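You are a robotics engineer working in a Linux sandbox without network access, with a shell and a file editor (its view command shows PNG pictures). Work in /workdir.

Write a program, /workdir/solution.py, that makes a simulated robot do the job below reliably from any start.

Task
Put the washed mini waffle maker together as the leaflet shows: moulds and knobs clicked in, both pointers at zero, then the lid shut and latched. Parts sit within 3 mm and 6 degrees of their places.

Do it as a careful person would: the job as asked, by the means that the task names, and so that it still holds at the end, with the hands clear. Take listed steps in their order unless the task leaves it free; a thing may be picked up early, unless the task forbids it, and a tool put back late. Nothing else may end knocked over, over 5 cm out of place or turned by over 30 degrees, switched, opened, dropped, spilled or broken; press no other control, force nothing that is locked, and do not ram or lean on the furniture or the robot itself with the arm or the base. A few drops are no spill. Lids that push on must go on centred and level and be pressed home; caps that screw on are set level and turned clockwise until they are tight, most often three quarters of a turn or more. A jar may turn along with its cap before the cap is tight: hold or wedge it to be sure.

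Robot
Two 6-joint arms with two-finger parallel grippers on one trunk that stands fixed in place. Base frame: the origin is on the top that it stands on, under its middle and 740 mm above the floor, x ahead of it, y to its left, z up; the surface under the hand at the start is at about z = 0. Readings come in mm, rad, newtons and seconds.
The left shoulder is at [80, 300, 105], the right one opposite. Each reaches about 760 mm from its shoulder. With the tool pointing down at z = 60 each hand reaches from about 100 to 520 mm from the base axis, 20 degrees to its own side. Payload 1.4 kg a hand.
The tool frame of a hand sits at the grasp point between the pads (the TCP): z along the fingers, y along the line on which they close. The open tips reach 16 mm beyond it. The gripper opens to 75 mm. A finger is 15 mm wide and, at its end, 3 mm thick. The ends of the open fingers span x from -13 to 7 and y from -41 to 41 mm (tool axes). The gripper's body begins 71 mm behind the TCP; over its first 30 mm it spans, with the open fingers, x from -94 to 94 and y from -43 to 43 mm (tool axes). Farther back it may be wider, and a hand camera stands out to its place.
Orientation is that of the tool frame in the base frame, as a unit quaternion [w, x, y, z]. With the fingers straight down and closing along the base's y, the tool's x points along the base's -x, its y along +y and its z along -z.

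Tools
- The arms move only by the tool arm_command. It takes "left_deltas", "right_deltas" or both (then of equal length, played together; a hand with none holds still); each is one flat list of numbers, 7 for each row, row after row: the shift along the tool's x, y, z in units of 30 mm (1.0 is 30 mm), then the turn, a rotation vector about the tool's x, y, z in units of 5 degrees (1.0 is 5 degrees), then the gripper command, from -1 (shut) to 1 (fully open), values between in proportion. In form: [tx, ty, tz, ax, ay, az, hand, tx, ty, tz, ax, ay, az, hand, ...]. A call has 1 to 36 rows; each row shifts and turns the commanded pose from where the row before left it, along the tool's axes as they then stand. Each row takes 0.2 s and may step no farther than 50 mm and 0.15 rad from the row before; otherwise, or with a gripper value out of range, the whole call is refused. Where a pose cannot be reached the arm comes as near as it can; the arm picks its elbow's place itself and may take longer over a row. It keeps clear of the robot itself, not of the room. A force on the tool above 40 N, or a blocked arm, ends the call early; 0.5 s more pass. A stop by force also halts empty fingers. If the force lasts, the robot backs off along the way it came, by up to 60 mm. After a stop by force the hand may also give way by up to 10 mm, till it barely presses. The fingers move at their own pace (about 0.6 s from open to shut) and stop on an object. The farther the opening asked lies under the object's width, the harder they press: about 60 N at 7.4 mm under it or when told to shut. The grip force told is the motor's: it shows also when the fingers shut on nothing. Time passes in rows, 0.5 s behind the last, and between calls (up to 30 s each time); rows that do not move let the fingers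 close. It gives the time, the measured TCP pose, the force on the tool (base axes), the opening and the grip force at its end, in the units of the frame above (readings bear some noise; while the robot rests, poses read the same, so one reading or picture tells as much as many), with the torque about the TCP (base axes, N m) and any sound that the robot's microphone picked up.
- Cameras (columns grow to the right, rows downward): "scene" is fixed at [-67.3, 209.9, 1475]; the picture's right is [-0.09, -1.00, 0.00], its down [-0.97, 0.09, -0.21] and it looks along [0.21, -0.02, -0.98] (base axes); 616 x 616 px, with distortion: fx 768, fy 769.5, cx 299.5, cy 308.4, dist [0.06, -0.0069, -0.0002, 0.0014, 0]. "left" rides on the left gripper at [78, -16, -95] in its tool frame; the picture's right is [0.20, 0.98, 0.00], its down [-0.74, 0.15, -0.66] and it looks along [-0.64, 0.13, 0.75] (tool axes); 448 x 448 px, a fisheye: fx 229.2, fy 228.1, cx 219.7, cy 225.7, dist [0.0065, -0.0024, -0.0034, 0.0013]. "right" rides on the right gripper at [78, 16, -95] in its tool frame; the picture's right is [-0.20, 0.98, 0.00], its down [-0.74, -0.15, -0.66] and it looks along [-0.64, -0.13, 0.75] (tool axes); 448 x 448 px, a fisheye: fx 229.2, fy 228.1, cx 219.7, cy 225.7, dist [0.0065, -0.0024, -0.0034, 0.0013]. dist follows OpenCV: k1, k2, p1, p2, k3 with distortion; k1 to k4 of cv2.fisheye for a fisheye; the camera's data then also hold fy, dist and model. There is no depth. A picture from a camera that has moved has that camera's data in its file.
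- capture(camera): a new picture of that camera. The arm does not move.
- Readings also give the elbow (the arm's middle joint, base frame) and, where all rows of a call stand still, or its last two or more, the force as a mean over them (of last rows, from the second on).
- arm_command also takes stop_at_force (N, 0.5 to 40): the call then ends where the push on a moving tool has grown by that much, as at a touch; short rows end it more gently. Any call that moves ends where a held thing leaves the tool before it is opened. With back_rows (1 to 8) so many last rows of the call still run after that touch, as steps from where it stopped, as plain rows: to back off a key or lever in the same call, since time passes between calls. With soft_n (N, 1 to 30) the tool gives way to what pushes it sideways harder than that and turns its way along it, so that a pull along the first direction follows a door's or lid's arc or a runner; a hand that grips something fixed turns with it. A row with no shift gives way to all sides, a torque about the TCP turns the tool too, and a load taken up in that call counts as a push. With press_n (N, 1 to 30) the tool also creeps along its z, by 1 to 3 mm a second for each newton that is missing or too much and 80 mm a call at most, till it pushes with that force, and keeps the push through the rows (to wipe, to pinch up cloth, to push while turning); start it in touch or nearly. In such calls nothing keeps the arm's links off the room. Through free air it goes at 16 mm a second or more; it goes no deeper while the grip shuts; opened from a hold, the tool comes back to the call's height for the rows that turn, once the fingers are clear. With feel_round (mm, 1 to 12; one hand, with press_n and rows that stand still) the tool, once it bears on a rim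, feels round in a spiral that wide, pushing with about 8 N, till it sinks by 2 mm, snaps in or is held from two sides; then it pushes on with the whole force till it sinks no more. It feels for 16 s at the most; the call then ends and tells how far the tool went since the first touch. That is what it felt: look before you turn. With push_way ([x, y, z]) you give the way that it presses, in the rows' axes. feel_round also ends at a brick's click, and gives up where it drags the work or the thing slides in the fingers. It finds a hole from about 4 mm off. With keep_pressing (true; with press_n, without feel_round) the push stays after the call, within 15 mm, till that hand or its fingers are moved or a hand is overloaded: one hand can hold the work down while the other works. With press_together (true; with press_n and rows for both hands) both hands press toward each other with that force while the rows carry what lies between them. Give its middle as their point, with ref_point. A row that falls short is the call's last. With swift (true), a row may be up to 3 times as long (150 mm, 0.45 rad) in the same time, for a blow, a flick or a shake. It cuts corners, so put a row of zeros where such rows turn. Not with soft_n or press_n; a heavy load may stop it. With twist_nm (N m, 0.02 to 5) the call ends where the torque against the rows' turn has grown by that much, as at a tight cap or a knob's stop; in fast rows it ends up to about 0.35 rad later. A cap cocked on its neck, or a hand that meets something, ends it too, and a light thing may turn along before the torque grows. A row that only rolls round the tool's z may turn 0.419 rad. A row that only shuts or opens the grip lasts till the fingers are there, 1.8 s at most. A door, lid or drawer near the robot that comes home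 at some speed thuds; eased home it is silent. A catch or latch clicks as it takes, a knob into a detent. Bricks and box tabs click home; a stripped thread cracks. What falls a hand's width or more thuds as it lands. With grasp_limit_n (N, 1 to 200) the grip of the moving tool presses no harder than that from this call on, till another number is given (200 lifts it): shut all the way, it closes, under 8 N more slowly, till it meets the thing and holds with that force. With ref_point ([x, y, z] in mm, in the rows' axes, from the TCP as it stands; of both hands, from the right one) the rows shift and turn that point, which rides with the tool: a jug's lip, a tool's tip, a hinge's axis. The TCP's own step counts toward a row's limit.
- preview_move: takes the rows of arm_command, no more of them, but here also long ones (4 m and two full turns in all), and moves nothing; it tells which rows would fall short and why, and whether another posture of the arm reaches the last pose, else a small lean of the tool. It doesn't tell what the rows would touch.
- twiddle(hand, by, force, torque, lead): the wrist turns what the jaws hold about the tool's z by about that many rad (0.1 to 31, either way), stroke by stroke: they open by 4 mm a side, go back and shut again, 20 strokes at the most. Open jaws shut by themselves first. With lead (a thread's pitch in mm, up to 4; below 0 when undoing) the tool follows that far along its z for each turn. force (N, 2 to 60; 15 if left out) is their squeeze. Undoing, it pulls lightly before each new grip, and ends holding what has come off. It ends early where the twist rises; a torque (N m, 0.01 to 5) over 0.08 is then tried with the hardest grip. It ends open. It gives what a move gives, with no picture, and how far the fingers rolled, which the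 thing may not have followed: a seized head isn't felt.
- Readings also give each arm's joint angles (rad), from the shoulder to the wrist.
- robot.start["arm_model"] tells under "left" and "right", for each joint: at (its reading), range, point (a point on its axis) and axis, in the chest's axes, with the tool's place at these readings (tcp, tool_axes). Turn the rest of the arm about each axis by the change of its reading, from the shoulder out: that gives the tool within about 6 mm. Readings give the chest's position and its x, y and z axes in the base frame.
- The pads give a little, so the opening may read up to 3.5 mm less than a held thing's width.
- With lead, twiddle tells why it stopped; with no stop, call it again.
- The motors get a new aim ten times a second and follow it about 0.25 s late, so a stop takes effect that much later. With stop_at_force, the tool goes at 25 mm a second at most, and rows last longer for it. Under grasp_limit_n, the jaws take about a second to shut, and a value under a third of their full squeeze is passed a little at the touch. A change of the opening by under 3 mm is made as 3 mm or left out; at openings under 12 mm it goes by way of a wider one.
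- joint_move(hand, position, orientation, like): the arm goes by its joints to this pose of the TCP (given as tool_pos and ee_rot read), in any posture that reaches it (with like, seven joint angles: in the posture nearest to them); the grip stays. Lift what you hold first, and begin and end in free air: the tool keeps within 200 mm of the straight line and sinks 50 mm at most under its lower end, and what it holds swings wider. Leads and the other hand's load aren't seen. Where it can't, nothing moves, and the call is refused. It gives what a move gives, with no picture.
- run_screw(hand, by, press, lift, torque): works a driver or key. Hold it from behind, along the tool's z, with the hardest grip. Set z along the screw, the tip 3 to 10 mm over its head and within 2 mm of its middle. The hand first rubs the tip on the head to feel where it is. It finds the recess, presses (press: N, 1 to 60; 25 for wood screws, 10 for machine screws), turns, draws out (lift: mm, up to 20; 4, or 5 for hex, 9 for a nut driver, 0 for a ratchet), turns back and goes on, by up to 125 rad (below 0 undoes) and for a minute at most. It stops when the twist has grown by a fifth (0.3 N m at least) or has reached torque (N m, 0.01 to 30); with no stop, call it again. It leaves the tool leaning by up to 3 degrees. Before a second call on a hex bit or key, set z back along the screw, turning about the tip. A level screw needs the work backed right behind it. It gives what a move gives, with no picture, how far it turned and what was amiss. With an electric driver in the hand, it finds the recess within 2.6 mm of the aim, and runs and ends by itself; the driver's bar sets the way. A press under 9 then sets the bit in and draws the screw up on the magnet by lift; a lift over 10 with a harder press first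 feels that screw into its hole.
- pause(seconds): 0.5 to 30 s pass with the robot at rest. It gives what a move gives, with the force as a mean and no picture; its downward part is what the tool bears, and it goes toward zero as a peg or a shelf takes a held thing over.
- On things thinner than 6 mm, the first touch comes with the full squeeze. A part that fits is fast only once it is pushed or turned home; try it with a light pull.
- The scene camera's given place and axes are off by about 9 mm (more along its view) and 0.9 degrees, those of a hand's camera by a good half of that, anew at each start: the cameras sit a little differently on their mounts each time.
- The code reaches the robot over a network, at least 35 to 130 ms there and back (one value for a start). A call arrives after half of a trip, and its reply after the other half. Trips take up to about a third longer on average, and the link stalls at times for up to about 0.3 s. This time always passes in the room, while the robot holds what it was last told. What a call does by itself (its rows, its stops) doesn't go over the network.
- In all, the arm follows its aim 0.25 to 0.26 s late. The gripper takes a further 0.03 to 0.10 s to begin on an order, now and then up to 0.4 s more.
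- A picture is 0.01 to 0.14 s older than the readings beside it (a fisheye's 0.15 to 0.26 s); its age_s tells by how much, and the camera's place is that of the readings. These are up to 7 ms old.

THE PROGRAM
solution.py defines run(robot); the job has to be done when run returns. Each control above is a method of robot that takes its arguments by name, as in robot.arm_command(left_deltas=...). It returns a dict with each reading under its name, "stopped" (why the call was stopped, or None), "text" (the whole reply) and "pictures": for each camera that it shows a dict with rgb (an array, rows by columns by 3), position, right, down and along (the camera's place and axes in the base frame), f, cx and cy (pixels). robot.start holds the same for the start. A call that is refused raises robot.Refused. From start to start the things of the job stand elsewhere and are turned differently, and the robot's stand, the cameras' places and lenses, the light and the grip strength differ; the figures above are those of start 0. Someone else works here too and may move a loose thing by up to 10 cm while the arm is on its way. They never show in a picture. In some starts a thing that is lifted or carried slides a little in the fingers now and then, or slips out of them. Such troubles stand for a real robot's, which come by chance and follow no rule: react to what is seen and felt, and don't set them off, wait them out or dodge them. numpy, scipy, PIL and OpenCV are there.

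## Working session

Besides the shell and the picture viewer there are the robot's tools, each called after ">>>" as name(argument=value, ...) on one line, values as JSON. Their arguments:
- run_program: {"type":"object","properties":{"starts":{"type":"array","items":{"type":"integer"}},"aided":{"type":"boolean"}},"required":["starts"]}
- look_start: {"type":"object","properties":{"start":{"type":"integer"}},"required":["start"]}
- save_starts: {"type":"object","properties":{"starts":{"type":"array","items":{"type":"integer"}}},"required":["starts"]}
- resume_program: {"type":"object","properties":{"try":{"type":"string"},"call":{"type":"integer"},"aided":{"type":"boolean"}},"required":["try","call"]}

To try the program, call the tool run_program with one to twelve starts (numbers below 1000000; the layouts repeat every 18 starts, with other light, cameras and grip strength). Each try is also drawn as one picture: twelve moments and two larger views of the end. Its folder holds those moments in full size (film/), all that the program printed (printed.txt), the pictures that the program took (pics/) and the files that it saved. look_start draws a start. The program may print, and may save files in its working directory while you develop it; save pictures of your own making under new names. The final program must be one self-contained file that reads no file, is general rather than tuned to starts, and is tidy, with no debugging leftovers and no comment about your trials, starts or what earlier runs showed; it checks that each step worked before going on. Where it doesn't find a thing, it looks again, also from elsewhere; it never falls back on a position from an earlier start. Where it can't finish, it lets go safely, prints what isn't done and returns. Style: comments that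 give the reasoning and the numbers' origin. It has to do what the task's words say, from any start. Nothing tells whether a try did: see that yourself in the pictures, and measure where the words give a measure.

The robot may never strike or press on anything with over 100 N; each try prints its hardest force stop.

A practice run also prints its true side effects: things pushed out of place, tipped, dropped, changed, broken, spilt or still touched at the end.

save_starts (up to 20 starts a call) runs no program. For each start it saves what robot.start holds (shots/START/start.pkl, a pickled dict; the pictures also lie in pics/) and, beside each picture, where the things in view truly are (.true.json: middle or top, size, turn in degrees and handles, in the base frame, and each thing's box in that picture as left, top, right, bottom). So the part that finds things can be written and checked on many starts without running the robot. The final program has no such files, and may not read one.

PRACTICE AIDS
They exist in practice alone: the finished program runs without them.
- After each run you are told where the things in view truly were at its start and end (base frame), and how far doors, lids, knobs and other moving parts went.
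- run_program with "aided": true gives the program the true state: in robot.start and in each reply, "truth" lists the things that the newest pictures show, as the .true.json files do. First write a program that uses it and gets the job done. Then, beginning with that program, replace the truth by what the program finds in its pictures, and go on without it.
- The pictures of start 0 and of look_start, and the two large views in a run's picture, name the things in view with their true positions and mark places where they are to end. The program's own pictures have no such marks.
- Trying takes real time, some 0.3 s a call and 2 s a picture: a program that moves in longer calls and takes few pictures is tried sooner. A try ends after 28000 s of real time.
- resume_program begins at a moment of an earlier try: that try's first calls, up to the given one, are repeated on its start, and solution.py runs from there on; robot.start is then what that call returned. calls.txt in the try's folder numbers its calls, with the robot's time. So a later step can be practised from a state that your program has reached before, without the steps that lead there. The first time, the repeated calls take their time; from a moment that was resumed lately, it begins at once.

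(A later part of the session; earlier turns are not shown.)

View /workdir/v/a.png

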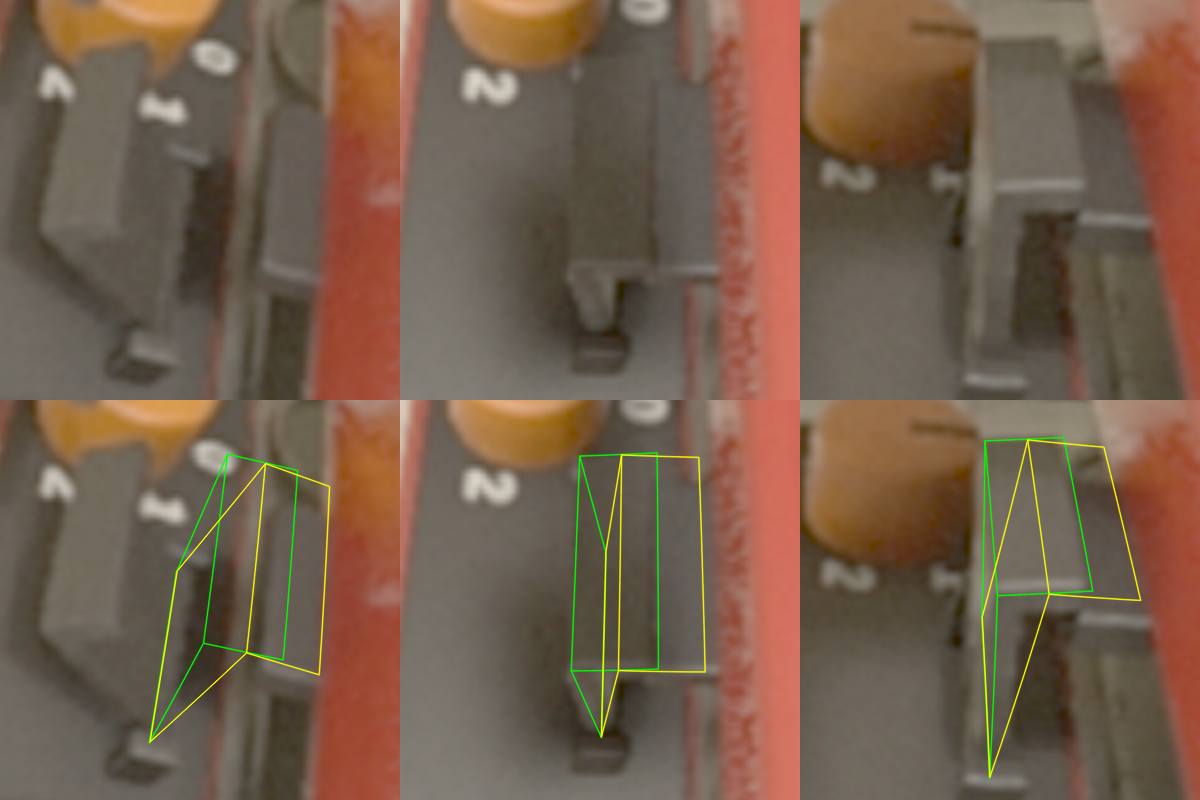

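```bash
cd /workdir; ls; wc -l src/*.py; cat dev/h.py; cat solution.py
```

```text
__pycache__
core.py
dev
pics
runs
shots
solution.py
src
start0
v
  108 src/10_geometry.py
  273 src/20_arm.py
  188 src/30_vision.py
  159 src/40_maker.py
  179 src/50_parts.py
   91 src/60_room.py
  185 src/70_plan.py
  344 src/80_job.py
  136 src/85_lid.py
 1663 total
"""dev harness: records pictures, notes and resumable states"""
import sys,pickle,time,traceback,inspect; sys.path.insert(0,'/workdir')
import core
from core import *
np.set_printoptions(precision=1,suppress=True,linewidth=200)
def getkind(n): return {k.name:k for k in (MOULD,TROUGH,CUP,HEAT,TIMER)}[n]
Kind.__reduce__=lambda s:(getkind,(s.name,))
class Count:
    def __init__(s,r,n=0): s.r=r; s.n=n; s.start=r.start; s.Refused=r.Refused; s.truth=None
    def __getattr__(s,k):
        f=getattr(s.r,k)
        def g(**a):
            s.n+=1; out=f(**a)
            if out.get('truth'): s.truth=out['truth']
            if k=='capture': s.pic=out['pictures'][a['camera']]
            if out.get('stopped'): note('  STOP',out['stopped'][:120])
            h=[l for l in out['text'].split('\n') if 'heard' in l and 'snap' not in l]
            if h: note('  SOUND',h)
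            return out
        return g
LOG=[]; NOTES=open('notes.txt','w'); J=None
def fmt(w): return '%.2f'%w if isinstance(w,(float,np.floating)) else ('('+' '.join(map(fmt,w))+')' if isinstance(w,tuple) else str(w))
def note(*w): print(J.arm.robot.n if J else 0,'p%d'%(len(LOG)-1),*map(fmt,w),file=NOTES,flush=True)
core.note=note
def state(j):
    r=j.arm.robot; j.arm.robot=None; rep=j.arm.reply; j.arm.reply={k:v for k,v in rep.items() if k!='pictures'}
    try: return pickle.dumps(j)
    finally: j.arm.robot=r
_look=Arm.look
def look(s):
    v=_look(s); LOG.append((inspect.stack()[1].function+'<'+inspect.stack()[2].function,s.robot.pic,state(J),s.robot.truth)); return v
Arm.look=look
def mark(j,tag):
    open('s%d.pkl'%j.arm.robot.n,'wb').write(state(j)); note('STATE',tag,'t',j.arm.reply.get('t'))
def start(robot,resume=None):
    global J
    if resume:
        J=pickle.load(open('/workdir/runs/%s/s%d.pkl'%resume,'rb')); J.arm.robot=Count(robot,resume[1])
    else: J=Job(Count(robot))
    return J
def session(robot,body,resume=None):
    j=start(robot,resume); t0=time.time()
    try: body(j)
    except Exception: print(traceback.format_exc()[-700:])
    pickle.dump(LOG,open('log.pkl','wb')); print('real %.0f cpu %.0f pics %d'%(time.time()-t0,time.process_time(),len(LOG)))
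import sys; sys.path.insert(0,'/workdir/dev')
from h import *
def body(j):
    j.shut_lid(); mark(j,'lid')
    j.latch(); mark(j,'latch')
def run(robot): session(robot,body,('029_start8',78))
```

```bash
cd /workdir; cat src/10_geometry.py src/20_arm.py
```

```text
import itertools

import cv2
import numpy as np
from scipy.ndimage import gaussian_filter1d, maximum_filter1d
from scipy.optimize import least_squares
from scipy.spatial.transform import Rotation


class Trouble(Exception):
    """A step did not work; the text says what was seen or felt."""


# --------------------------------------------------------------------------- geometry
# Poses are 4x4 matrices. Lengths are in mm; angles are in degrees unless marked as rad.

def rot(vector):
    """Rotation matrix of a rotation vector (rad)."""
    return cv2.Rodrigues(np.asarray(vector, float).reshape(3, 1))[0]


def frame(turn=np.eye(3), place=(0, 0, 0)):
    pose = np.eye(4)
    pose[:3, :3], pose[:3, 3] = turn, place
    return pose


def shift(x=0.0, y=0.0, z=0.0):
    return frame(place=(x, y, z))


def spin(x=0.0, y=0.0, z=0.0):
    return frame(rot(np.radians([x, y, z])))


def inv(pose):
    return frame(pose[:3, :3].T, -pose[:3, :3].T @ pose[:3, 3])


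def carry(pose, points):
    return np.asarray(points, float) @ pose[:3, :3].T + pose[:3, 3]


def from_six(six):
    """Pose from a shift and a rotation vector (rad)."""
    return frame(rot(six[3:]), six[:3])


def to_six(pose):
    return np.r_[pose[:3, 3], Rotation.from_matrix(pose[:3, :3]).as_rotvec()]


def yaw_of(pose):
    return np.degrees(np.arctan2(pose[1, 0], pose[0, 0]))


def wrap(angle, period=360.0):
    return (angle + period / 2) % period - period / 2


def flat(x, y, yaw=0.0, z=0.0):
    """Pose of a thing that stands level."""
    return shift(x, y, z) @ spin(z=yaw)


def gap(a, b):
    """Level distance between two poses."""
    return float(np.hypot(*(a[:2, 3] - b[:2, 3])))


def tool_down(place, yaw=0.0, pitch=0.0):
    """Tool pose with the fingers down, swung forward by pitch toward the heading yaw.
    The hand's camera then sits behind the fingers and looks along the heading."""
    return flat(place[0], place[1], yaw, place[2]) @ spin(y=180 - pitch)

# A solid is a box with rounded upright edges, as a row: the inverse of its middle's pose (12),
# its half sizes (3) and the radius of the rounding.

def solid(pose, xs, ys, zs, radius=0.0):
    low, high = np.array([xs, ys, zs], float).T
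    return np.r_[inv(pose @ shift(*(low + high) / 2))[:3].ravel(), (high - low) / 2, radius]


def within(solids, points):
    """The points in the axes of each solid."""
    rows = solids[:, :12].reshape(-1, 3, 4)
    return points @ rows[:, :, :3].transpose(0, 2, 1) + rows[:, None, :, 3]


def distances(solids, points):
    """Distance of each point from the nearest solid; negative inside one."""
    def corner(a, b):
        return np.hypot(np.maximum(a, 0), np.maximum(b, 0)) + np.minimum(np.maximum(a, b), 0)
    beyond, radius = np.abs(within(solids, points)) - solids[:, None, 12:15], solids[:, 15, None]
    return corner(corner(beyond[..., 0] + radius, beyond[..., 1] + radius) - radius, beyond[..., 2]).min(0)


def hidden(solids, eye, points):
    """Which points lie behind a solid as seen from the eye."""
    if not len(solids):
        return np.zeros(len(points), bool)
    start, half = within(solids, points), solids[:, None, 12:15]
    way = within(solids, eye[None]) - start + 1e-9
    a, b = (-half - start) / way, (half - start) / way
    enter, leave = np.minimum(a, b).max(2), np.maximum(a, b).min(2)
    return ((enter < leave) & (leave > 0) & (enter < 1)).any(0)



# --------------------------------------------------------------------------- the arms

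JOINTS = [0, 1, 3, 4, 5, 6]     # the readings list seven angles; the third is not a joint
# Friction lets each joint rest up to this far behind its command (rad). A joint that is always
# eased in from the same side lags by the same amount, so the tool repeats to about 0.5 mm.
# The elbow comes from the other side than the shoulder: their lags then cancel at the tool.
APPROACH = np.array([1, 1, -1, 1, 1, 1])
DEAD_BAND = np.array([0.006, 0.024, 0.013, 0.019, 0.016, 0.016])
BACK_OFF = -APPROACH * np.array([0.020, 0.060, 0.045, 0.050, 0.045, 0.045])
EASE = (0.6, 0.3, 0.13, 0.05, 0.015, 0.0)
STRAIGHT_ELBOW = 0.42           # rad; the arm is stretched out at 0.24
MIRROR = np.diag([1.0, -1.0, 1.0, 1.0])
LEFT_MOUNT = frame(rot(np.radians([-34.4, -28.0, 74.8])), (78, -16, -95.5))
MOUNT = {"left": LEFT_MOUNT, "right": MIRROR @ LEFT_MOUNT @ np.diag([-1.0, 1.0, 1.0, 1.0])}


class Kinematics:
    """The arm as its motors see it, from robot.start["arm_model"]."""

    def __init__(self, model, chest):
        self.rest = np.array(model["at"])[JOINTS]
        self.limits = np.array(model["range"])[JOINTS]
        self.limits[2, 0] = STRAIGHT_ELBOW
        self.points = np.array(model["point"])[JOINTS] + chest
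        axes = np.array(model["axis"])[JOINTS]
        self.axes = axes / np.linalg.norm(axes, axis=1, keepdims=True)
        u, _, vt = np.linalg.svd(np.array(model["tool_axes"]).T)
        self.tool = frame(u @ vt, np.array(model["tcp"]) + chest)

    def chain(self, q):
        """The tool's pose, and each joint's axis with a point on it."""
        turn, place = np.eye(3), np.zeros(3)
        axes, points = np.zeros((6, 3)), np.zeros((6, 3))
        for i in range(6):
            axes[i], points[i] = turn @ self.axes[i], turn @ self.points[i] + place
            turn = turn @ rot(self.axes[i] * (q[i] - self.rest[i]))
            place = points[i] - turn @ self.points[i]
        return frame(turn, place) @ self.tool, axes, points

    def forward(self, q, jacobian=False):
        pose, axes, points = self.chain(q)
        if jacobian:
            return pose, np.vstack([np.cross(axes, pose[:3, 3] - points).T, axes.T])
        return pose

    def inverse(self, pose, q):
        """Joint angles near q that give the pose, or None."""
        weight = np.array([1, 1, 1, 200, 200, 200.0])       # 200 mm: the wrist's length
        for _ in range(25):
            now, jacobian = self.forward(q, True)
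            turn = Rotation.from_matrix(pose[:3, :3] @ now[:3, :3].T).as_rotvec()
            error = np.r_[pose[:3, 3] - now[:3, 3], turn] * weight
            if np.abs(error).max() < 0.01:
                return q
            jacobian *= weight[:, None]
            step = np.linalg.solve(jacobian.T @ jacobian + 4 * np.eye(6), jacobian.T @ error)
            q = q + step * min(1.0, 0.4 / np.abs(step).max())
            q[2] = max(q[2], 0.27)                          # keep the elbow up
        return None

    def room(self, q):
        """Least distance of a joint from its limit (rad)."""
        return min((q - self.limits[:, 0]).min(), (self.limits[:, 1] - q).min())


class Arm:
    """One arm with its gripper and camera.

    The motors' readings are off by a constant for each joint and a small lean of the base, and
    the camera is off on its mount. These are measured from pictures; every pose that goes in or
    out of this class is a true one.
    """

    def __init__(self, robot, hand):
        self.robot, self.hand = robot, hand
        self.kin = Kinematics(robot.start["arm_model"][hand], np.array(robot.start["chest position"]))
        self.foot = self.kin.points[0, :2]
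        self.offsets, self.base, self.mount = np.zeros(6), np.eye(4), MOUNT[hand]
        self.lag = APPROACH * DEAD_BAND
        self.opening, self.snaps = 75.0, 0
        self.q = self.kin.rest
        self.aim = self.q_aim = None        # the command, which rows are relative to
        self.read(robot.start)

    # ---- model

    def model(self, q):
        return self.base @ self.kin.forward(q + self.offsets)

    @property
    def pose(self):
        return self.model(self.q)

    def joints(self, pose, margin=0.07):
        """Joint angles for a true pose, or None. The margin leaves room for BACK_OFF."""
        guess = self.kin.rest.copy()
        way = pose[:2, 3] - self.foot
        guess[0] = -np.arctan2(way[1], way[0])
        guess[5] = np.radians(wrap(np.degrees(guess[0] + np.arctan2(-pose[0, 1], pose[1, 1]))))
        q = self.kin.inverse(inv(self.base) @ pose, guess)
        if q is None or self.kin.room(q - self.offsets) < margin:
            return None
        return q - self.offsets

    def above(self, q, height):
        """Joint angles that lie this high over q and from which shoulder and elbow alone, each
        going its APPROACH way, bring the tool straight down to q."""
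        for _ in range(4):
            pose, jacobian = self.kin.forward(q + self.offsets, True)
            way = pose[:2, 3] - self.foot
            out = way @ jacobian[:2, 1:3] / np.linalg.norm(way)
            step = np.array([0, -1, np.clip(out[0] / out[1], 0, 0.6), 0, 0, 0])
            q = q + step * height / 4 / (jacobian[2] @ step)
        return q

    # ---- calls to the robot

    def call(self, control, **arguments):
        try:
            return self.read(getattr(self.robot, control)(**arguments))
        except self.robot.Refused as refusal:
            raise Trouble("the robot refused a move: %s" % refusal)

    def read(self, reply):
        self.reply = reply
        w, x, y, z = reply[self.hand + "_ee_rot"]
        self.reading = frame(Rotation.from_quat([x, y, z, w]).as_matrix(), reply[self.hand + "_tool_pos"])
        angles = np.array(reply[self.hand + "_joint angles"])[JOINTS]
        q = self.kin.inverse(self.reading, angles)      # the tool's place is the steadier reading
        self.q = angles if q is None else q
        self.width = reply[self.hand + "_gripper_width"]
        self.force = np.array(reply[self.hand + "_wrist_force"])
        self.snaps += "snap" in reply.get("text", "")
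        return reply

    def sync(self):
        """Make the command known again: stops and presses move it. Needs free air."""
        q = np.clip(self.q, self.kin.limits[:, 0] + 0.01, self.kin.limits[:, 1] - 0.01)
        self.aim, self.q_aim = self.kin.forward(q), q
        x, y, z, w = Rotation.from_matrix(self.aim[:3, :3]).as_quat()
        self.call("joint_move", hand=self.hand, position=self.aim[:3, 3].tolist(),
                  orientation=[float(w), float(x), float(y), float(z)])

    def send(self, steps, **options):
        """Play steps (shift and rotation vector in the tool's axes) with the present opening."""
        grip = float(np.clip(self.opening / 37.5 - 1, -1, 1))
        rows = [[*(step[:3] / 30).tolist(), *(np.degrees(step[3:]) / 5).tolist(), grip] for step in steps]
        for i in range(0, len(rows), 36):
            reply = self.call("arm_command", **{self.hand + "_deltas": sum(rows[i:i + 36], [])}, **options)
            if reply["stopped"]:
                self.aim, self.q_aim = self.reading, self.q
                break
        return reply

    def play(self, path, **options):
        """Command a list of joint angles, a row for each, or more where the step is long."""
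        steps = []
        for q in path:
            q = np.clip(q, self.kin.limits[:, 0] + 0.005, self.kin.limits[:, 1] - 0.005)
            six = to_six(inv(self.aim) @ self.kin.forward(q))
            count = int(max(np.linalg.norm(six[:3]) / 42, np.linalg.norm(six[3:]) / 0.13)) + 1
            for between in np.linspace(self.q_aim, q, count + 1)[1:]:
                pose = self.kin.forward(between)
                steps.append(to_six(inv(self.aim) @ pose))
                self.aim = pose
            self.q_aim = q
        return self.send(steps, **options)

    def move(self, path, **options):
        """Play a path through free air."""
        reply = self.play(path, **options)
        if reply["stopped"]:
            raise Trouble("the %s arm was stopped: %s" % (self.hand, reply["stopped"]))
        return reply

    def grip(self, opening, rows=3, **options):
        self.opening = opening
        return self.send(np.zeros((rows, 6)), **options)

    # ---- moves

    def line(self, start, goal, step=12.0):
        """Joint path along a straight line between two true poses."""
        six = to_six(inv(start) @ goal)
        count = int(max(np.linalg.norm(six[:3]) / step, np.linalg.norm(six[3:]) / 0.1)) + 1
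        path = [self.joints(start @ from_six(six * (i + 1) / count), 0.0) for i in range(count)]
        return [q for q in path if q is not None]

    def raised(self, q, height):
        """q lifted to at least this height; where the wrist is at its limit the tool tips up."""
        pose = self.model(q)
        if pose[2, 3] >= height:
            return q
        lifted = shift(z=height - pose[2, 3]) @ pose
        high = self.kin.inverse(inv(self.base) @ lifted, q + self.offsets)
        if high is not None and self.kin.room(high - self.offsets) > 0.01:
            return high - self.offsets
        return self.above(q, height - pose[2, 3])

    def column(self, q, height):
        """Path from q straight up to the height."""
        return [q] + [self.raised(q, level) for level in np.arange(height, self.model(q)[2, 3], -20.0)[::-1]]

    def across(self, stations, height):
        """Path through these joint angles that nowhere sinks under the height."""
        return [self.raised(q, height) for a, b in zip(stations, stations[1:])
                for q in np.linspace(a, b, int(np.abs(b - a).max() / 0.09) + 2)[1:]]

    def settle(self, q, tolerance=np.inf, path=None):
        """Come to rest at q from the APPROACH side, learning the lag until the tool is within
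        tolerance. The path, if any, leads to where the approach begins."""
        for attempt in range(5):
            back = q + BACK_OFF
            if attempt or path is None:
                path = [(self.q_aim + back) / 2]
            self.move(path + [back, back] + [q + self.lag + (BACK_OFF - self.lag) * e for e in EASE])
            miss = np.linalg.norm(self.pose[:3, 3] - self.model(q)[:3, 3])
            if miss > 25:
                raise Trouble("the %s hand stays %.0f mm from its aim" % (self.hand, miss))
            usual = APPROACH * DEAD_BAND
            self.lag = np.clip(self.lag + 0.7 * (q - self.q), usual - 0.02, usual + 0.02)
            if miss < tolerance * (1 + attempt / 4):
                return

    def descend(self, q, **options):
        """From a settled pose given by above(), go down to q: the other joints stay stuck."""
        start, goal = self.q_aim.copy(), self.q_aim.copy()
        goal[1:3] = (q + self.lag)[1:3]
        return self.play([goal + (start - goal) * e for e in (0.85, 0.65, 0.45) + EASE[1:]], **options)

    def follow(self, path, slack, most=30.0, force=None):
        """Go along a joint path under a load; yields after each call how far the tool trails (mm).
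        The soft wrist gives way to the load, so the three big joints put the command ahead by what
        the tool trailed, up to most. While it trails by more than slack, a point is tried again."""
        lead, last = np.zeros(3), self.q
        for i, q in enumerate(path):
            friction, last = DEAD_BAND * np.tanh((q - last) / 0.004), q
            jacobian = self.kin.forward(q + self.offsets, True)[1]
            options = {} if force is None else {"grasp_limit_n": float(force[i])}
            for _ in range(3):
                goal = q + friction + np.r_[np.linalg.solve(jacobian[:3, :3], lead), 0, 0, 0]
                self.move(list(np.linspace(self.q_aim, goal, 4)[1:]), **options)
                trail = self.model(q)[:3, 3] - self.pose[:3, 3]
                lead = 0.95 * lead + 0.7 * trail
                lead *= min(1, most / np.linalg.norm(lead))
                self.lead = lead
                yield np.linalg.norm(trail)
                if np.linalg.norm(trail) < slack:
                    break

    def slide(self, way, rows=1, **options):
        """Shift the command by way (base axes), in so many rows."""
        return self.send([np.r_[self.pose[:3, :3].T @ way / rows, 0, 0, 0]] * rows, **options)

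    def press(self, force, way=(0, 0, 0), rows=5, **options):
        """Bear straight down with the force, while the command shifts by way."""
        down = self.pose[:3, :3].T @ [0, 0, -1]
        return self.slide(np.array(way, float), rows, press_n=force, push_way=down.tolist(), **options)

    def rise(self, height):
        """Lift by this much. After a press the command lies deep below the tool, so it is raised
        in steps until the readings follow."""
        goal = self.pose[2, 3] + height
        for _ in range(14):
            if self.pose[2, 3] > goal:
                break
            self.slide(np.array([0, 0, 16.0]), 2)
        self.sync()

    def look(self):
        return View(self, self.robot.capture(camera=self.hand)["pictures"][self.hand])
```

```bash
cd /workdir; cat src/30_vision.py src/40_maker.py
```

```text
# --------------------------------------------------------------------------- pictures and edges
# There is no depth, but every thing's shape is known. A thing is found by laying short pieces of
# its edges ("marks") over a picture and moving them until they lie on the picture's edges.
# A mark is a row: point (3), direction along the edge (3), direction across it (3), kind, half length.

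LINE, BRIGHTER, DARKER, EITHER = 0, 1, -1, 2    # a dark line, or a step toward the "across" side


def edge(start, end, across, kind, spacing=9.0):
    start, end = np.array(start, float), np.array(end, float)
    length = np.linalg.norm(end - start)
    count = max(1, round(length / spacing))
    return np.array([np.r_[start + (end - start) * (i + 0.5) / count, (end - start) / length, across,
                           kind, length / count / 2] for i in range(count)])


def rectangle(half_x, half_y, z, side, kind, corner=2.0, spacing=9.0):
    """The four straight sides; "across" points outward (side 1) or inward (side -1)."""
    x, y = half_x - corner, half_y - corner
    return np.vstack([edge((s * half_x, -y, z), (s * half_x, y, z), (s * side, 0, 0), kind, spacing)
                      for s in (1, -1)] +
                     [edge((-x, s * half_y, z), (x, s * half_y, z), (0, s * side, 0), kind, spacing)
                      for s in (1, -1)])


def circle(radius, z, side, kind, count=16):
    angles = (np.arange(count) + 0.5) * 2 * np.pi / count
    return np.array([[radius * c, radius * s, z, -s, c, 0, side * c, side * s, 0, kind, 1.5]
                     for c, s in zip(np.cos(angles), np.sin(angles))])


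def moved(pose, marks):
    turn = pose[:3, :3].T
    return np.hstack([carry(pose, marks[:, :3]), marks[:, 3:6] @ turn, marks[:, 6:9] @ turn, marks[:, 9:]])


def facing(marks, eye):
    """Sine of the angle under which the eye sees the wall that each mark's "across" stands on."""
    sight = eye - marks[:, :3]
    return (sight * marks[:, 6:9]).sum(1) / np.linalg.norm(sight, axis=1)


# Outline of the left hand's fingers as its camera sees it, in the tool's axes with the fingers
# shut: side, ends of the edge, outward direction, least opening at which it shows.
FINGER_EDGES = [
    (1, (6.2, 22.56, -65.8), (6.09, 22.67, -52.96), (0, 1, 0), 0),
    (1, (6.37, 21.28, -48.15), (6.97, 5.02, -10.86), (0, 1, 0), 0),
    (1, (7.24, 4.42, -4.47), (7.22, 1.43, 12.13), (0, 1, 0), 0),
    (1, (-50.11, 2.84, -34.51), (-7.18, -0.33, 10.75), (0, -1, 0), 8),
    (1, (6.98, -23.46, -65.38), (6.59, -33.85, -65.48), (0, 0, 1), 55),
    (-1, (4.7, -26.02, -57.76), (4.93, -8.0, -15.08), (0, -1, 0), 0),
    (-1, (4.68, -6.44, -8.86), (4.5, -3.12, 10.0), (0, -1, 0), 0),
    (-1, (-51.64, -1.65, -36.15), (-9.7, 0.91, 10.59), (0, 1, 0), 44),
    (-1, (1.12, -24.05, -63.19), (-25.18, -23.73, -63.36), (0, -1, -0.3), 44)]
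FINGER_HULL = np.array([[7, 0, 16], [7, 3, 16], [-3, 0, 16], [-3, 3, 16], [7, 27, -60], [-55, 27, -60],
                        [-55, 0, -40], [7, 0, -70], [7, 27, -72]], float)


class View:
    """A picture of a hand's fisheye camera, with the readings that belong to it."""

    def __init__(self, arm, picture):
        self.arm, self.q, self.width = arm, arm.q.copy(), arm.width
        self.rgb = np.ascontiguousarray(picture["rgb"])
        self.gray = self.rgb.astype(np.float32).mean(2)
        self.focal = np.array([picture["f"], picture["fy"]])
        self.centre = np.array([picture["cx"], picture["cy"]])
        self.dist = picture["dist"]
        self._free = None

    @property
    def camera(self):
        return self.arm.model(self.q) @ self.arm.mount

    def project(self, camera, points):
        local = (np.asarray(points, float) - camera[:3, 3]) @ camera[:3, :3]
        radius = np.hypot(local[..., 0], local[..., 1]) + 1e-9
        angle = np.arctan2(radius, local[..., 2])
        square, k = np.minimum(angle, 1.4) ** 2, self.dist
        bent = angle * (1 + square * (k[0] + square * (k[1] + square * (k[2] + square * k[3]))))
        return local[..., :2] * (bent / radius)[..., None] * self.focal + self.centre

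    @property
    def free(self):
        """Pixels inside the lens's circle that show neither the fingers nor the gripper's body."""
        if self._free is None:
            mask = np.ones(self.gray.shape, np.uint8)
            cv2.circle(mask, tuple(np.round(self.centre).astype(int).tolist()), 252, 0, -1)
            body = [[x, y, z] for x in (-94, 8) for y in (-43, 0, 43) for z in (-68, -150)]
            fingers = [(FINGER_HULL + [0, self.width / 2, 0]) * [1, side, 1] for side in (1, -1)]
            for solid in fingers + [body]:
                outline = cv2.convexHull(self.project(self.arm.mount, solid).astype(np.int32))
                cv2.fillConvexPoly(mask, outline, 1)
            mask[[0, -1]] = mask[:, [0, -1]] = 1
            self._free = cv2.dilate(mask, np.ones((7, 7), np.uint8)) == 0
        return self._free

    def shows(self, camera, points):
        pixel = np.round(self.project(camera, points)).astype(int).clip(0, len(self.gray) - 1)
        return self.free[pixel[..., 1], pixel[..., 0]]

    def sample(self, image, pixels, how=cv2.INTER_CUBIC):
        grid = pixels.reshape(len(pixels), -1, 2).astype(np.float32)
        values = cv2.remap(image, grid, None, how, borderMode=cv2.BORDER_REPLICATE)
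        return values.reshape(pixels.shape[:-1] + image.shape[2:])

    def find_edges(self, camera, marks, reach):
        """For each mark, the best edge of its kind within reach (pixels) across it: its place,
        the direction across in the picture, and its contrast relative to the brightness there."""
        blur, fine = max(0.8, reach / 5), 0.5
        along = marks[:, None, 3:6] * marks[:, 10, None, None] * np.linspace(-0.8, 0.8, 5)[:, None]
        pixels = self.project(camera, marks[:, None, :3] + along)
        across = (pixels[:, 4] - pixels[:, 0])[:, ::-1] * [-1, 1]
        across /= np.linalg.norm(across, axis=1, keepdims=True) + 1e-9
        side = self.project(camera, marks[:, :3] + marks[:, 6:9] / 2) - pixels[:, 2]
        across *= np.where((side * across).sum(1, keepdims=True) < 0, -1, 1)
        steps = np.arange(-reach - 3, reach + 3.01, fine)
        profile = self.sample(self.gray, pixels[:, :, None] + across[:, None, None] * steps[:, None]).mean(1)
        slope = gaussian_filter1d(profile, blur / fine, order=1) * blur / fine
        bend = gaussian_filter1d(profile, blur / fine, order=2) * (blur / fine) ** 2
        kind = marks[:, 9:10]
        signal = np.where(kind == LINE, bend, np.where(kind == EITHER, np.abs(slope), slope * kind))
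        contrast = (signal - (kind == LINE) * np.abs(slope) / 2) / (gaussian_filter1d(profile, 6) + 10)
        peak = (signal >= np.roll(signal, 1, 1)) & (signal > np.roll(signal, -1, 1)) & (np.abs(steps) <= reach)
        merit = np.where(peak, contrast * np.exp(-0.5 * (steps / reach) ** 2), 0)
        row, best = np.arange(len(marks)), merit.argmax(1).clip(1, len(steps) - 2)
        before, top, after = (signal[row, best + i] for i in (-1, 0, 1))
        offset = steps[best] + fine * np.clip((before - after) / np.minimum(2 * (before + after) - 4 * top, -1e-9), -1, 1)
        return pixels[:, 2] + across * offset[:, None], across, np.where(merit[row, best] > 0, contrast[row, best], 0)


class Fit:
    """A thing's pose after fitting its marks to one or more views.

    sights(pose) lists (view, camera, marks in the thing's own frame). The pose may leave the prior
    by about spread (mm and degrees, in the thing's axes). The search narrows by reaches.
    """

    def __init__(self, sights, prior, spread, reaches, start=None, faint=0.04):
        stiffness = 1 / np.r_[spread[:3], np.radians(spread[3:])] ** 2
        nudges = [from_six(six) for six in np.diag([0.1, 0.1, 0.1, 0.001, 0.001, 0.001])]
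        self.pose = prior if start is None else start
        self.share, self.count, self.error = 0.0, 0, np.full(6, np.inf)
        for reach in reaches:
            rows, used = [], sights(self.pose)
            for view, camera, marks in used:
                if len(marks):
                    local = inv(self.pose) @ camera
                    found, across, contrast = view.find_edges(local, marks, reach)
                    misses = [((view.project(inv(nudge) @ local, marks[:, :3]) - found) * across).sum(1)
                              for nudge in [np.eye(4)] + nudges]
                    rows.append(np.column_stack([contrast] + misses))
            if not rows:
                return
            rows = np.vstack(rows)
            trust, miss = np.minimum(rows[:, 0] / faint, 1), rows[:, 1]
            slopes = (rows[:, 2:] - miss[:, None]) / [0.1, 0.1, 0.1, 0.001, 0.001, 0.001]
            off, step = to_six(inv(prior) @ self.pose), np.zeros(6)
            for scale in reach * np.array([0.6, 0.4, 0.3, 0.2, 0.2, 0.2]):
                # Cauchy weights: marks that found the wrong edge soon count for nothing.
                weight = trust ** 2 / (1 + ((miss + slopes @ step) / scale) ** 2) / (2 * scale) ** 2
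                normal = slopes.T @ (slopes * weight[:, None]) + np.diag(stiffness)
                step = -np.linalg.solve(normal, slopes.T @ (weight * miss) + stiffness * off)
            self.pose = self.pose @ from_six(step)
        self.marks = np.vstack([marks for _, _, marks in used])
        self.hits = (np.abs(miss + slopes @ step) < 0.7) & (trust > 0.5)
        self.share, self.count = self.hits.mean(), int(self.hits.sum())
        self.covariance = np.linalg.inv(normal)
        self.error = np.sqrt(np.diag(self.covariance))


def calibrate_mount(arm, views):
    """Where the camera sits on the hand, from the outline of the dark fingers at several openings."""
    mirror = np.eye(4) if arm.hand == "left" else MIRROR
    nominal = MOUNT[arm.hand]
    # The fitted thing is the hand, in a frame at the nominal camera, where the mount's errors arise.
    sights = [(view, np.eye(4), moved(inv(nominal) @ mirror, np.vstack(
        [moved(shift(y=side * view.width / 2), edge(a, b, out, BRIGHTER, 6.0))
         for side, a, b, out, least in FINGER_EDGES if view.width >= least]))) for view in views]
    fit = Fit(lambda pose: sights, np.eye(4), (6, 6, 6, 0.5, 0.5, 0.5), (25, 15, 8, 4, 3, 2), faint=0.15)
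    if fit.share < 0.5:
        raise Trouble("the %s camera does not make out its fingers" % arm.hand)
    arm.mount = nominal @ inv(fit.pose)
    for view in views:
        view._free = None
    return fit


# --------------------------------------------------------------------------- the maker
# Its frame: origin on the table under the middle of the base's four mould seats, x away from the
# panel, y away from the lid. The sizes were measured from pictures of it.

FLOOR = 37.0                # height of the plates, on which the parts sit
RIM = 3.0                   # height of the rims round the seats
LID_SEATS = shift(0.5, -183.3, -0.8)
HINGE = shift(0, -91.7, 51)
LATCH = shift(-114.5, 0, 45.5)      # the hinge of the latch's flap, which lies open toward -x
HINGE_BLOCKS = solid(np.eye(4), (-90, 98), (-105, -78), (20, 56))
LEAN = 28.0                 # the leaflets' lean from upright
CORNERS = [(1, 1), (1, -1), (-1, 1), (-1, -1)]


def seat_marks():
    """The walls of the seats' rims, which show as dark lines."""
    z = FLOOR + RIM / 2
    mould = np.vstack([rectangle(27.35, 27.35, z, -1, LINE), rectangle(30.05, 30.05, z, 1, LINE)])
    cup = np.vstack([circle(13.4, z, -1, LINE, 14), circle(15.9, z, 1, LINE, 14)])
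    trough = np.vstack([rectangle(11.35, 34.45, z, -1, LINE), rectangle(14.0, 37.05, z, 1, LINE)])
    return np.vstack([moved(shift(35 * x, 35 * y), mould) for x, y in CORNERS] +
                     [moved(LID_SEATS @ shift(35 * x, 35 * y), mould) for x, y in CORNERS] +
                     [moved(shift(84 * x, 57.8 * y), cup) for x, y in CORNERS] +
                     [moved(shift(84 * x), trough) for x in (1, -1)])


SEAT_MARKS = seat_marks()


def maker_sight(view, pose, seated=(), held=None):
    """The marks of the open maker that a view should show: the rims, and the tops of the seated parts."""
    local = inv(pose) @ view.camera
    eye = local[:3, 3]
    solids = [HINGE_BLOCKS] + ([held.solid(inv(pose) @ view.arm.model(view.q), 2)] if held else [])
    parts = [part.solid(grow=1) for part in seated]
    # A wall shows as a line only if it is about half a pixel wide or more.
    wide = facing(SEAT_MARKS, eye) * RIM * view.focal[0] / np.linalg.norm(SEAT_MARKS[:, :3] - eye, axis=1)
    groups = [(SEAT_MARKS[wide > 0.55], parts)]
    for i, part in enumerate(seated):
        marks = part.kind.marks(carry(inv(part.pose), eye))
        groups.append((moved(part.pose, marks[marks[:, 2] > 5]), parts[:i] + parts[i + 1:]))
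    marks = np.vstack([marks[~hidden(np.array(solids + others), eye, marks[:, :3])] for marks, others in groups])
    return view, view.camera, marks[view.shows(local, marks[:, :3])]


def plan_view(view, camera, centre, half, z, step):
    """Pixels of the points of a level square grid; rows run along x, columns along y."""
    offsets = np.arange(-half, half + step / 2, step)
    x, y = np.meshgrid(centre[0] + offsets, centre[1] + offsets, indexing="ij")
    points = np.stack([x, y, np.full_like(x, z)], -1)
    return points, view.project(camera, points)


def search_maker(view, seated=(), held=None):
    """Find the maker anywhere in a view: match the pattern of its rims, seen from above, then fit."""
    step, half = 2.0, 380
    points, pixels = plan_view(view, view.camera, view.arm.model(view.q)[:2, 3], half, FLOOR, step)
    log = np.log(view.gray + 10)
    lines = np.clip(cv2.morphologyEx(cv2.GaussianBlur(log, (0, 0), 0.7), cv2.MORPH_BLACKHAT, np.ones((5, 5))), 0, 0.25)
    seen = view.shows(view.camera, points)
    plan = view.sample(cv2.GaussianBlur(lines, (0, 0), 0.7), pixels, cv2.INTER_LINEAR) * seen
    weight = cv2.GaussianBlur(seen.astype(np.float32), (0, 0), 6) + 1e-3
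    plan = cv2.GaussianBlur((plan - cv2.GaussianBlur(plan, (0, 0), 6) / weight) * seen, (0, 0), 1.5)
    middle, size, guesses = shift(y=-88), 100, []
    for yaw in range(-30, 31, 3):
        for scale in (0.93, 1.0, 1.07):     # the camera's height is not yet known well
            cells = np.round(carry(spin(z=yaw) @ inv(middle), SEAT_MARKS[:, :3]) * scale / step).astype(int) + size
            pattern = np.zeros((2 * size + 1,) * 2, np.float32)
            np.add.at(pattern, (cells[:, 0], cells[:, 1]), 1)
            score = cv2.matchTemplate(plan, pattern, cv2.TM_CCORR)
            i, j = np.unravel_index(score.argmax(), score.shape)
            eye = view.camera[:3, 3]
            x, y, z = eye + (points[i + size, j + size] - eye) / scale
            guesses.append((score[i, j], flat(x, y, yaw, z - FLOOR) @ inv(middle)))
    guesses.sort(key=lambda guess: -guess[0])
    fits = [Fit(lambda pose: [maker_sight(view, pose, seated, held)], guess, (20, 20, 20, 5, 5, 5),
                (10, 6, 4, 3, 2, 2))
            for _, guess in guesses[:12]]
    return max(fits, key=lambda fit: fit.count)


def calibrate_arm(arm, sightings):
    """Joint offsets, lean of the base and the maker's place from (joint angles, camera pose in the
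    maker's frame) pairs. The maker stands level on the table, which fixes heights and tilts."""
    foot = shift(*arm.foot)
    # Spread of the unknowns: six joints and two leans (rad), the base's height (mm).
    spread = np.array([0.01, 0.03, 0.03, 0.03, 0.03, 0.08, 0.015, 0.015, 3.0])

    def misses(values):
        arm.offsets = values[:6]
        arm.base = foot @ from_six(np.r_[0, 0, values[8], values[6:8], 0]) @ inv(foot)
        maker = flat(*values[9:])
        errors = [to_six(inv(maker @ camera @ inv(arm.mount)) @ arm.model(q)) for q, camera in sightings]
        return np.r_[(np.array(errors) / [0.7, 0.7, 0.7, 0.004, 0.004, 0.004]).ravel(), values[:9] / spread]

    q, camera = sightings[0]
    first = arm.model(q) @ arm.mount @ inv(camera)
    best = least_squares(misses, np.r_[np.zeros(9), first[:2, 3], yaw_of(first)], loss="soft_l1",
                         x_scale=np.r_[spread, 5, 5, 1])
    return flat(*best.x[9:]), np.sqrt(np.mean(misses(best.x) ** 2))


def find_wall(views, maker):
    """The side wall's foot as a line y = y0 + slope * x: a step from the bright table to the duller
    wall that lies in the same place in all views, unlike the arm's shadows."""
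    nearest = carry(maker, [[104, 77, 0], [-151, 77, 0]])[:, 1].max()
    xs, ys = np.arange(40.0, 500.0, 6.0), np.arange(nearest - 40, nearest + 200, 2.0)
    best = (0.0, nearest + 15, 0.0)
    for slope in np.arange(-0.08, 0.081, 0.01):
        x, y = np.meshgrid(xs, ys, indexing="ij")
        points = np.stack([x, y + slope * (x - maker[0, 3]), np.zeros_like(x)], -1)
        total, count = np.zeros(len(ys)), np.full(len(ys), 25.0)
        for view in views:
            eye = view.camera[:3, 3]
            over = carry(inv(maker), points + (eye - points) * (FLOOR + 8) / eye[2])
            seen = view.shows(view.camera, points) & (np.linalg.norm(points - eye, axis=2) < 2 * eye[2])
            seen &= (over[..., 1] > 82) | (over[..., 0] < -156)
            light = view.sample(np.log(view.gray + 10), view.project(view.camera, points), cv2.INTER_LINEAR)
            step = -gaussian_filter1d(light, 1.0, order=1)
            total += (np.clip(step, -0.04, 0.04) * seen).sum(0)
            count += seen.sum(0)
        score = total / count * (ys > nearest)
        best = max(best, (score.max(), ys[score.argmax()], slope))
    return best


def find_leaflets(views, maker, wall):
    """The leaflets behind the work: x of their foot, and y of both sides of the gap between them.
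    Their plane is the one on which the views' prints agree; the gap is the dull stretch in it."""
    views = [view for view in views if view.camera[0, 2] > 0.2]
    lights = [np.log(view.gray + 10) for view in views]
    inks = [np.clip(cv2.GaussianBlur(light, (0, 0), 1.5) - cv2.GaussianBlur(light, (0, 0), 6), -0.2, 0.2)
            for light in lights]

    def stack(images, x, ys, ups):
        y, up = np.meshgrid(ys, ups)
        points = carry(shift(x) @ spin(y=LEAN), np.stack([0 * y, y, up], -1))
        seen = np.array([view.shows(view.camera, points) & (np.linalg.norm(points - view.camera[:3, 3], axis=2) < 420)
                         for view in views])
        return seen * np.array([view.sample(image, view.project(view.camera, points), cv2.INTER_LINEAR)
                                for view, image in zip(views, images)]), seen.sum(0)

    def agreement(x):
        ink, count = stack(inks, x, np.arange(wall - 500, wall, 3.0), np.arange(0, 300, 3.0))
        own = (ink ** 2).sum(0)
        return ((ink.sum(0) ** 2 - own) / np.maximum(count - 1, 1)).sum() / ((own * (count > 1)).sum() + 10)

    rough = max(maker[0, 3] + np.arange(100, 290, 8.0), key=agreement)
    x = max(rough + np.arange(-6, 7, 3.0), key=agreement)
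    ys = np.arange(wall - 300, wall - 850, -3.0)
    light, count = stack(lights, x, ys, np.arange(90, 260, 3.0))
    light, seen = light.sum(0) / np.maximum(count, 1), (count > 0).sum(0) > 5
    paper = np.array([np.percentile(column[rows > 0], 80) for column, rows in zip(light.T[seen], count.T[seen])])
    dull = np.r_[0, np.cumsum(np.mean(np.percentile(paper, (20, 80))) - paper)]
    first, last = np.unravel_index(np.triu(dull - dull[:, None]).argmax(), (len(dull),) * 2)
    return x, ys[seen][first], ys[seen][last - 1]
```

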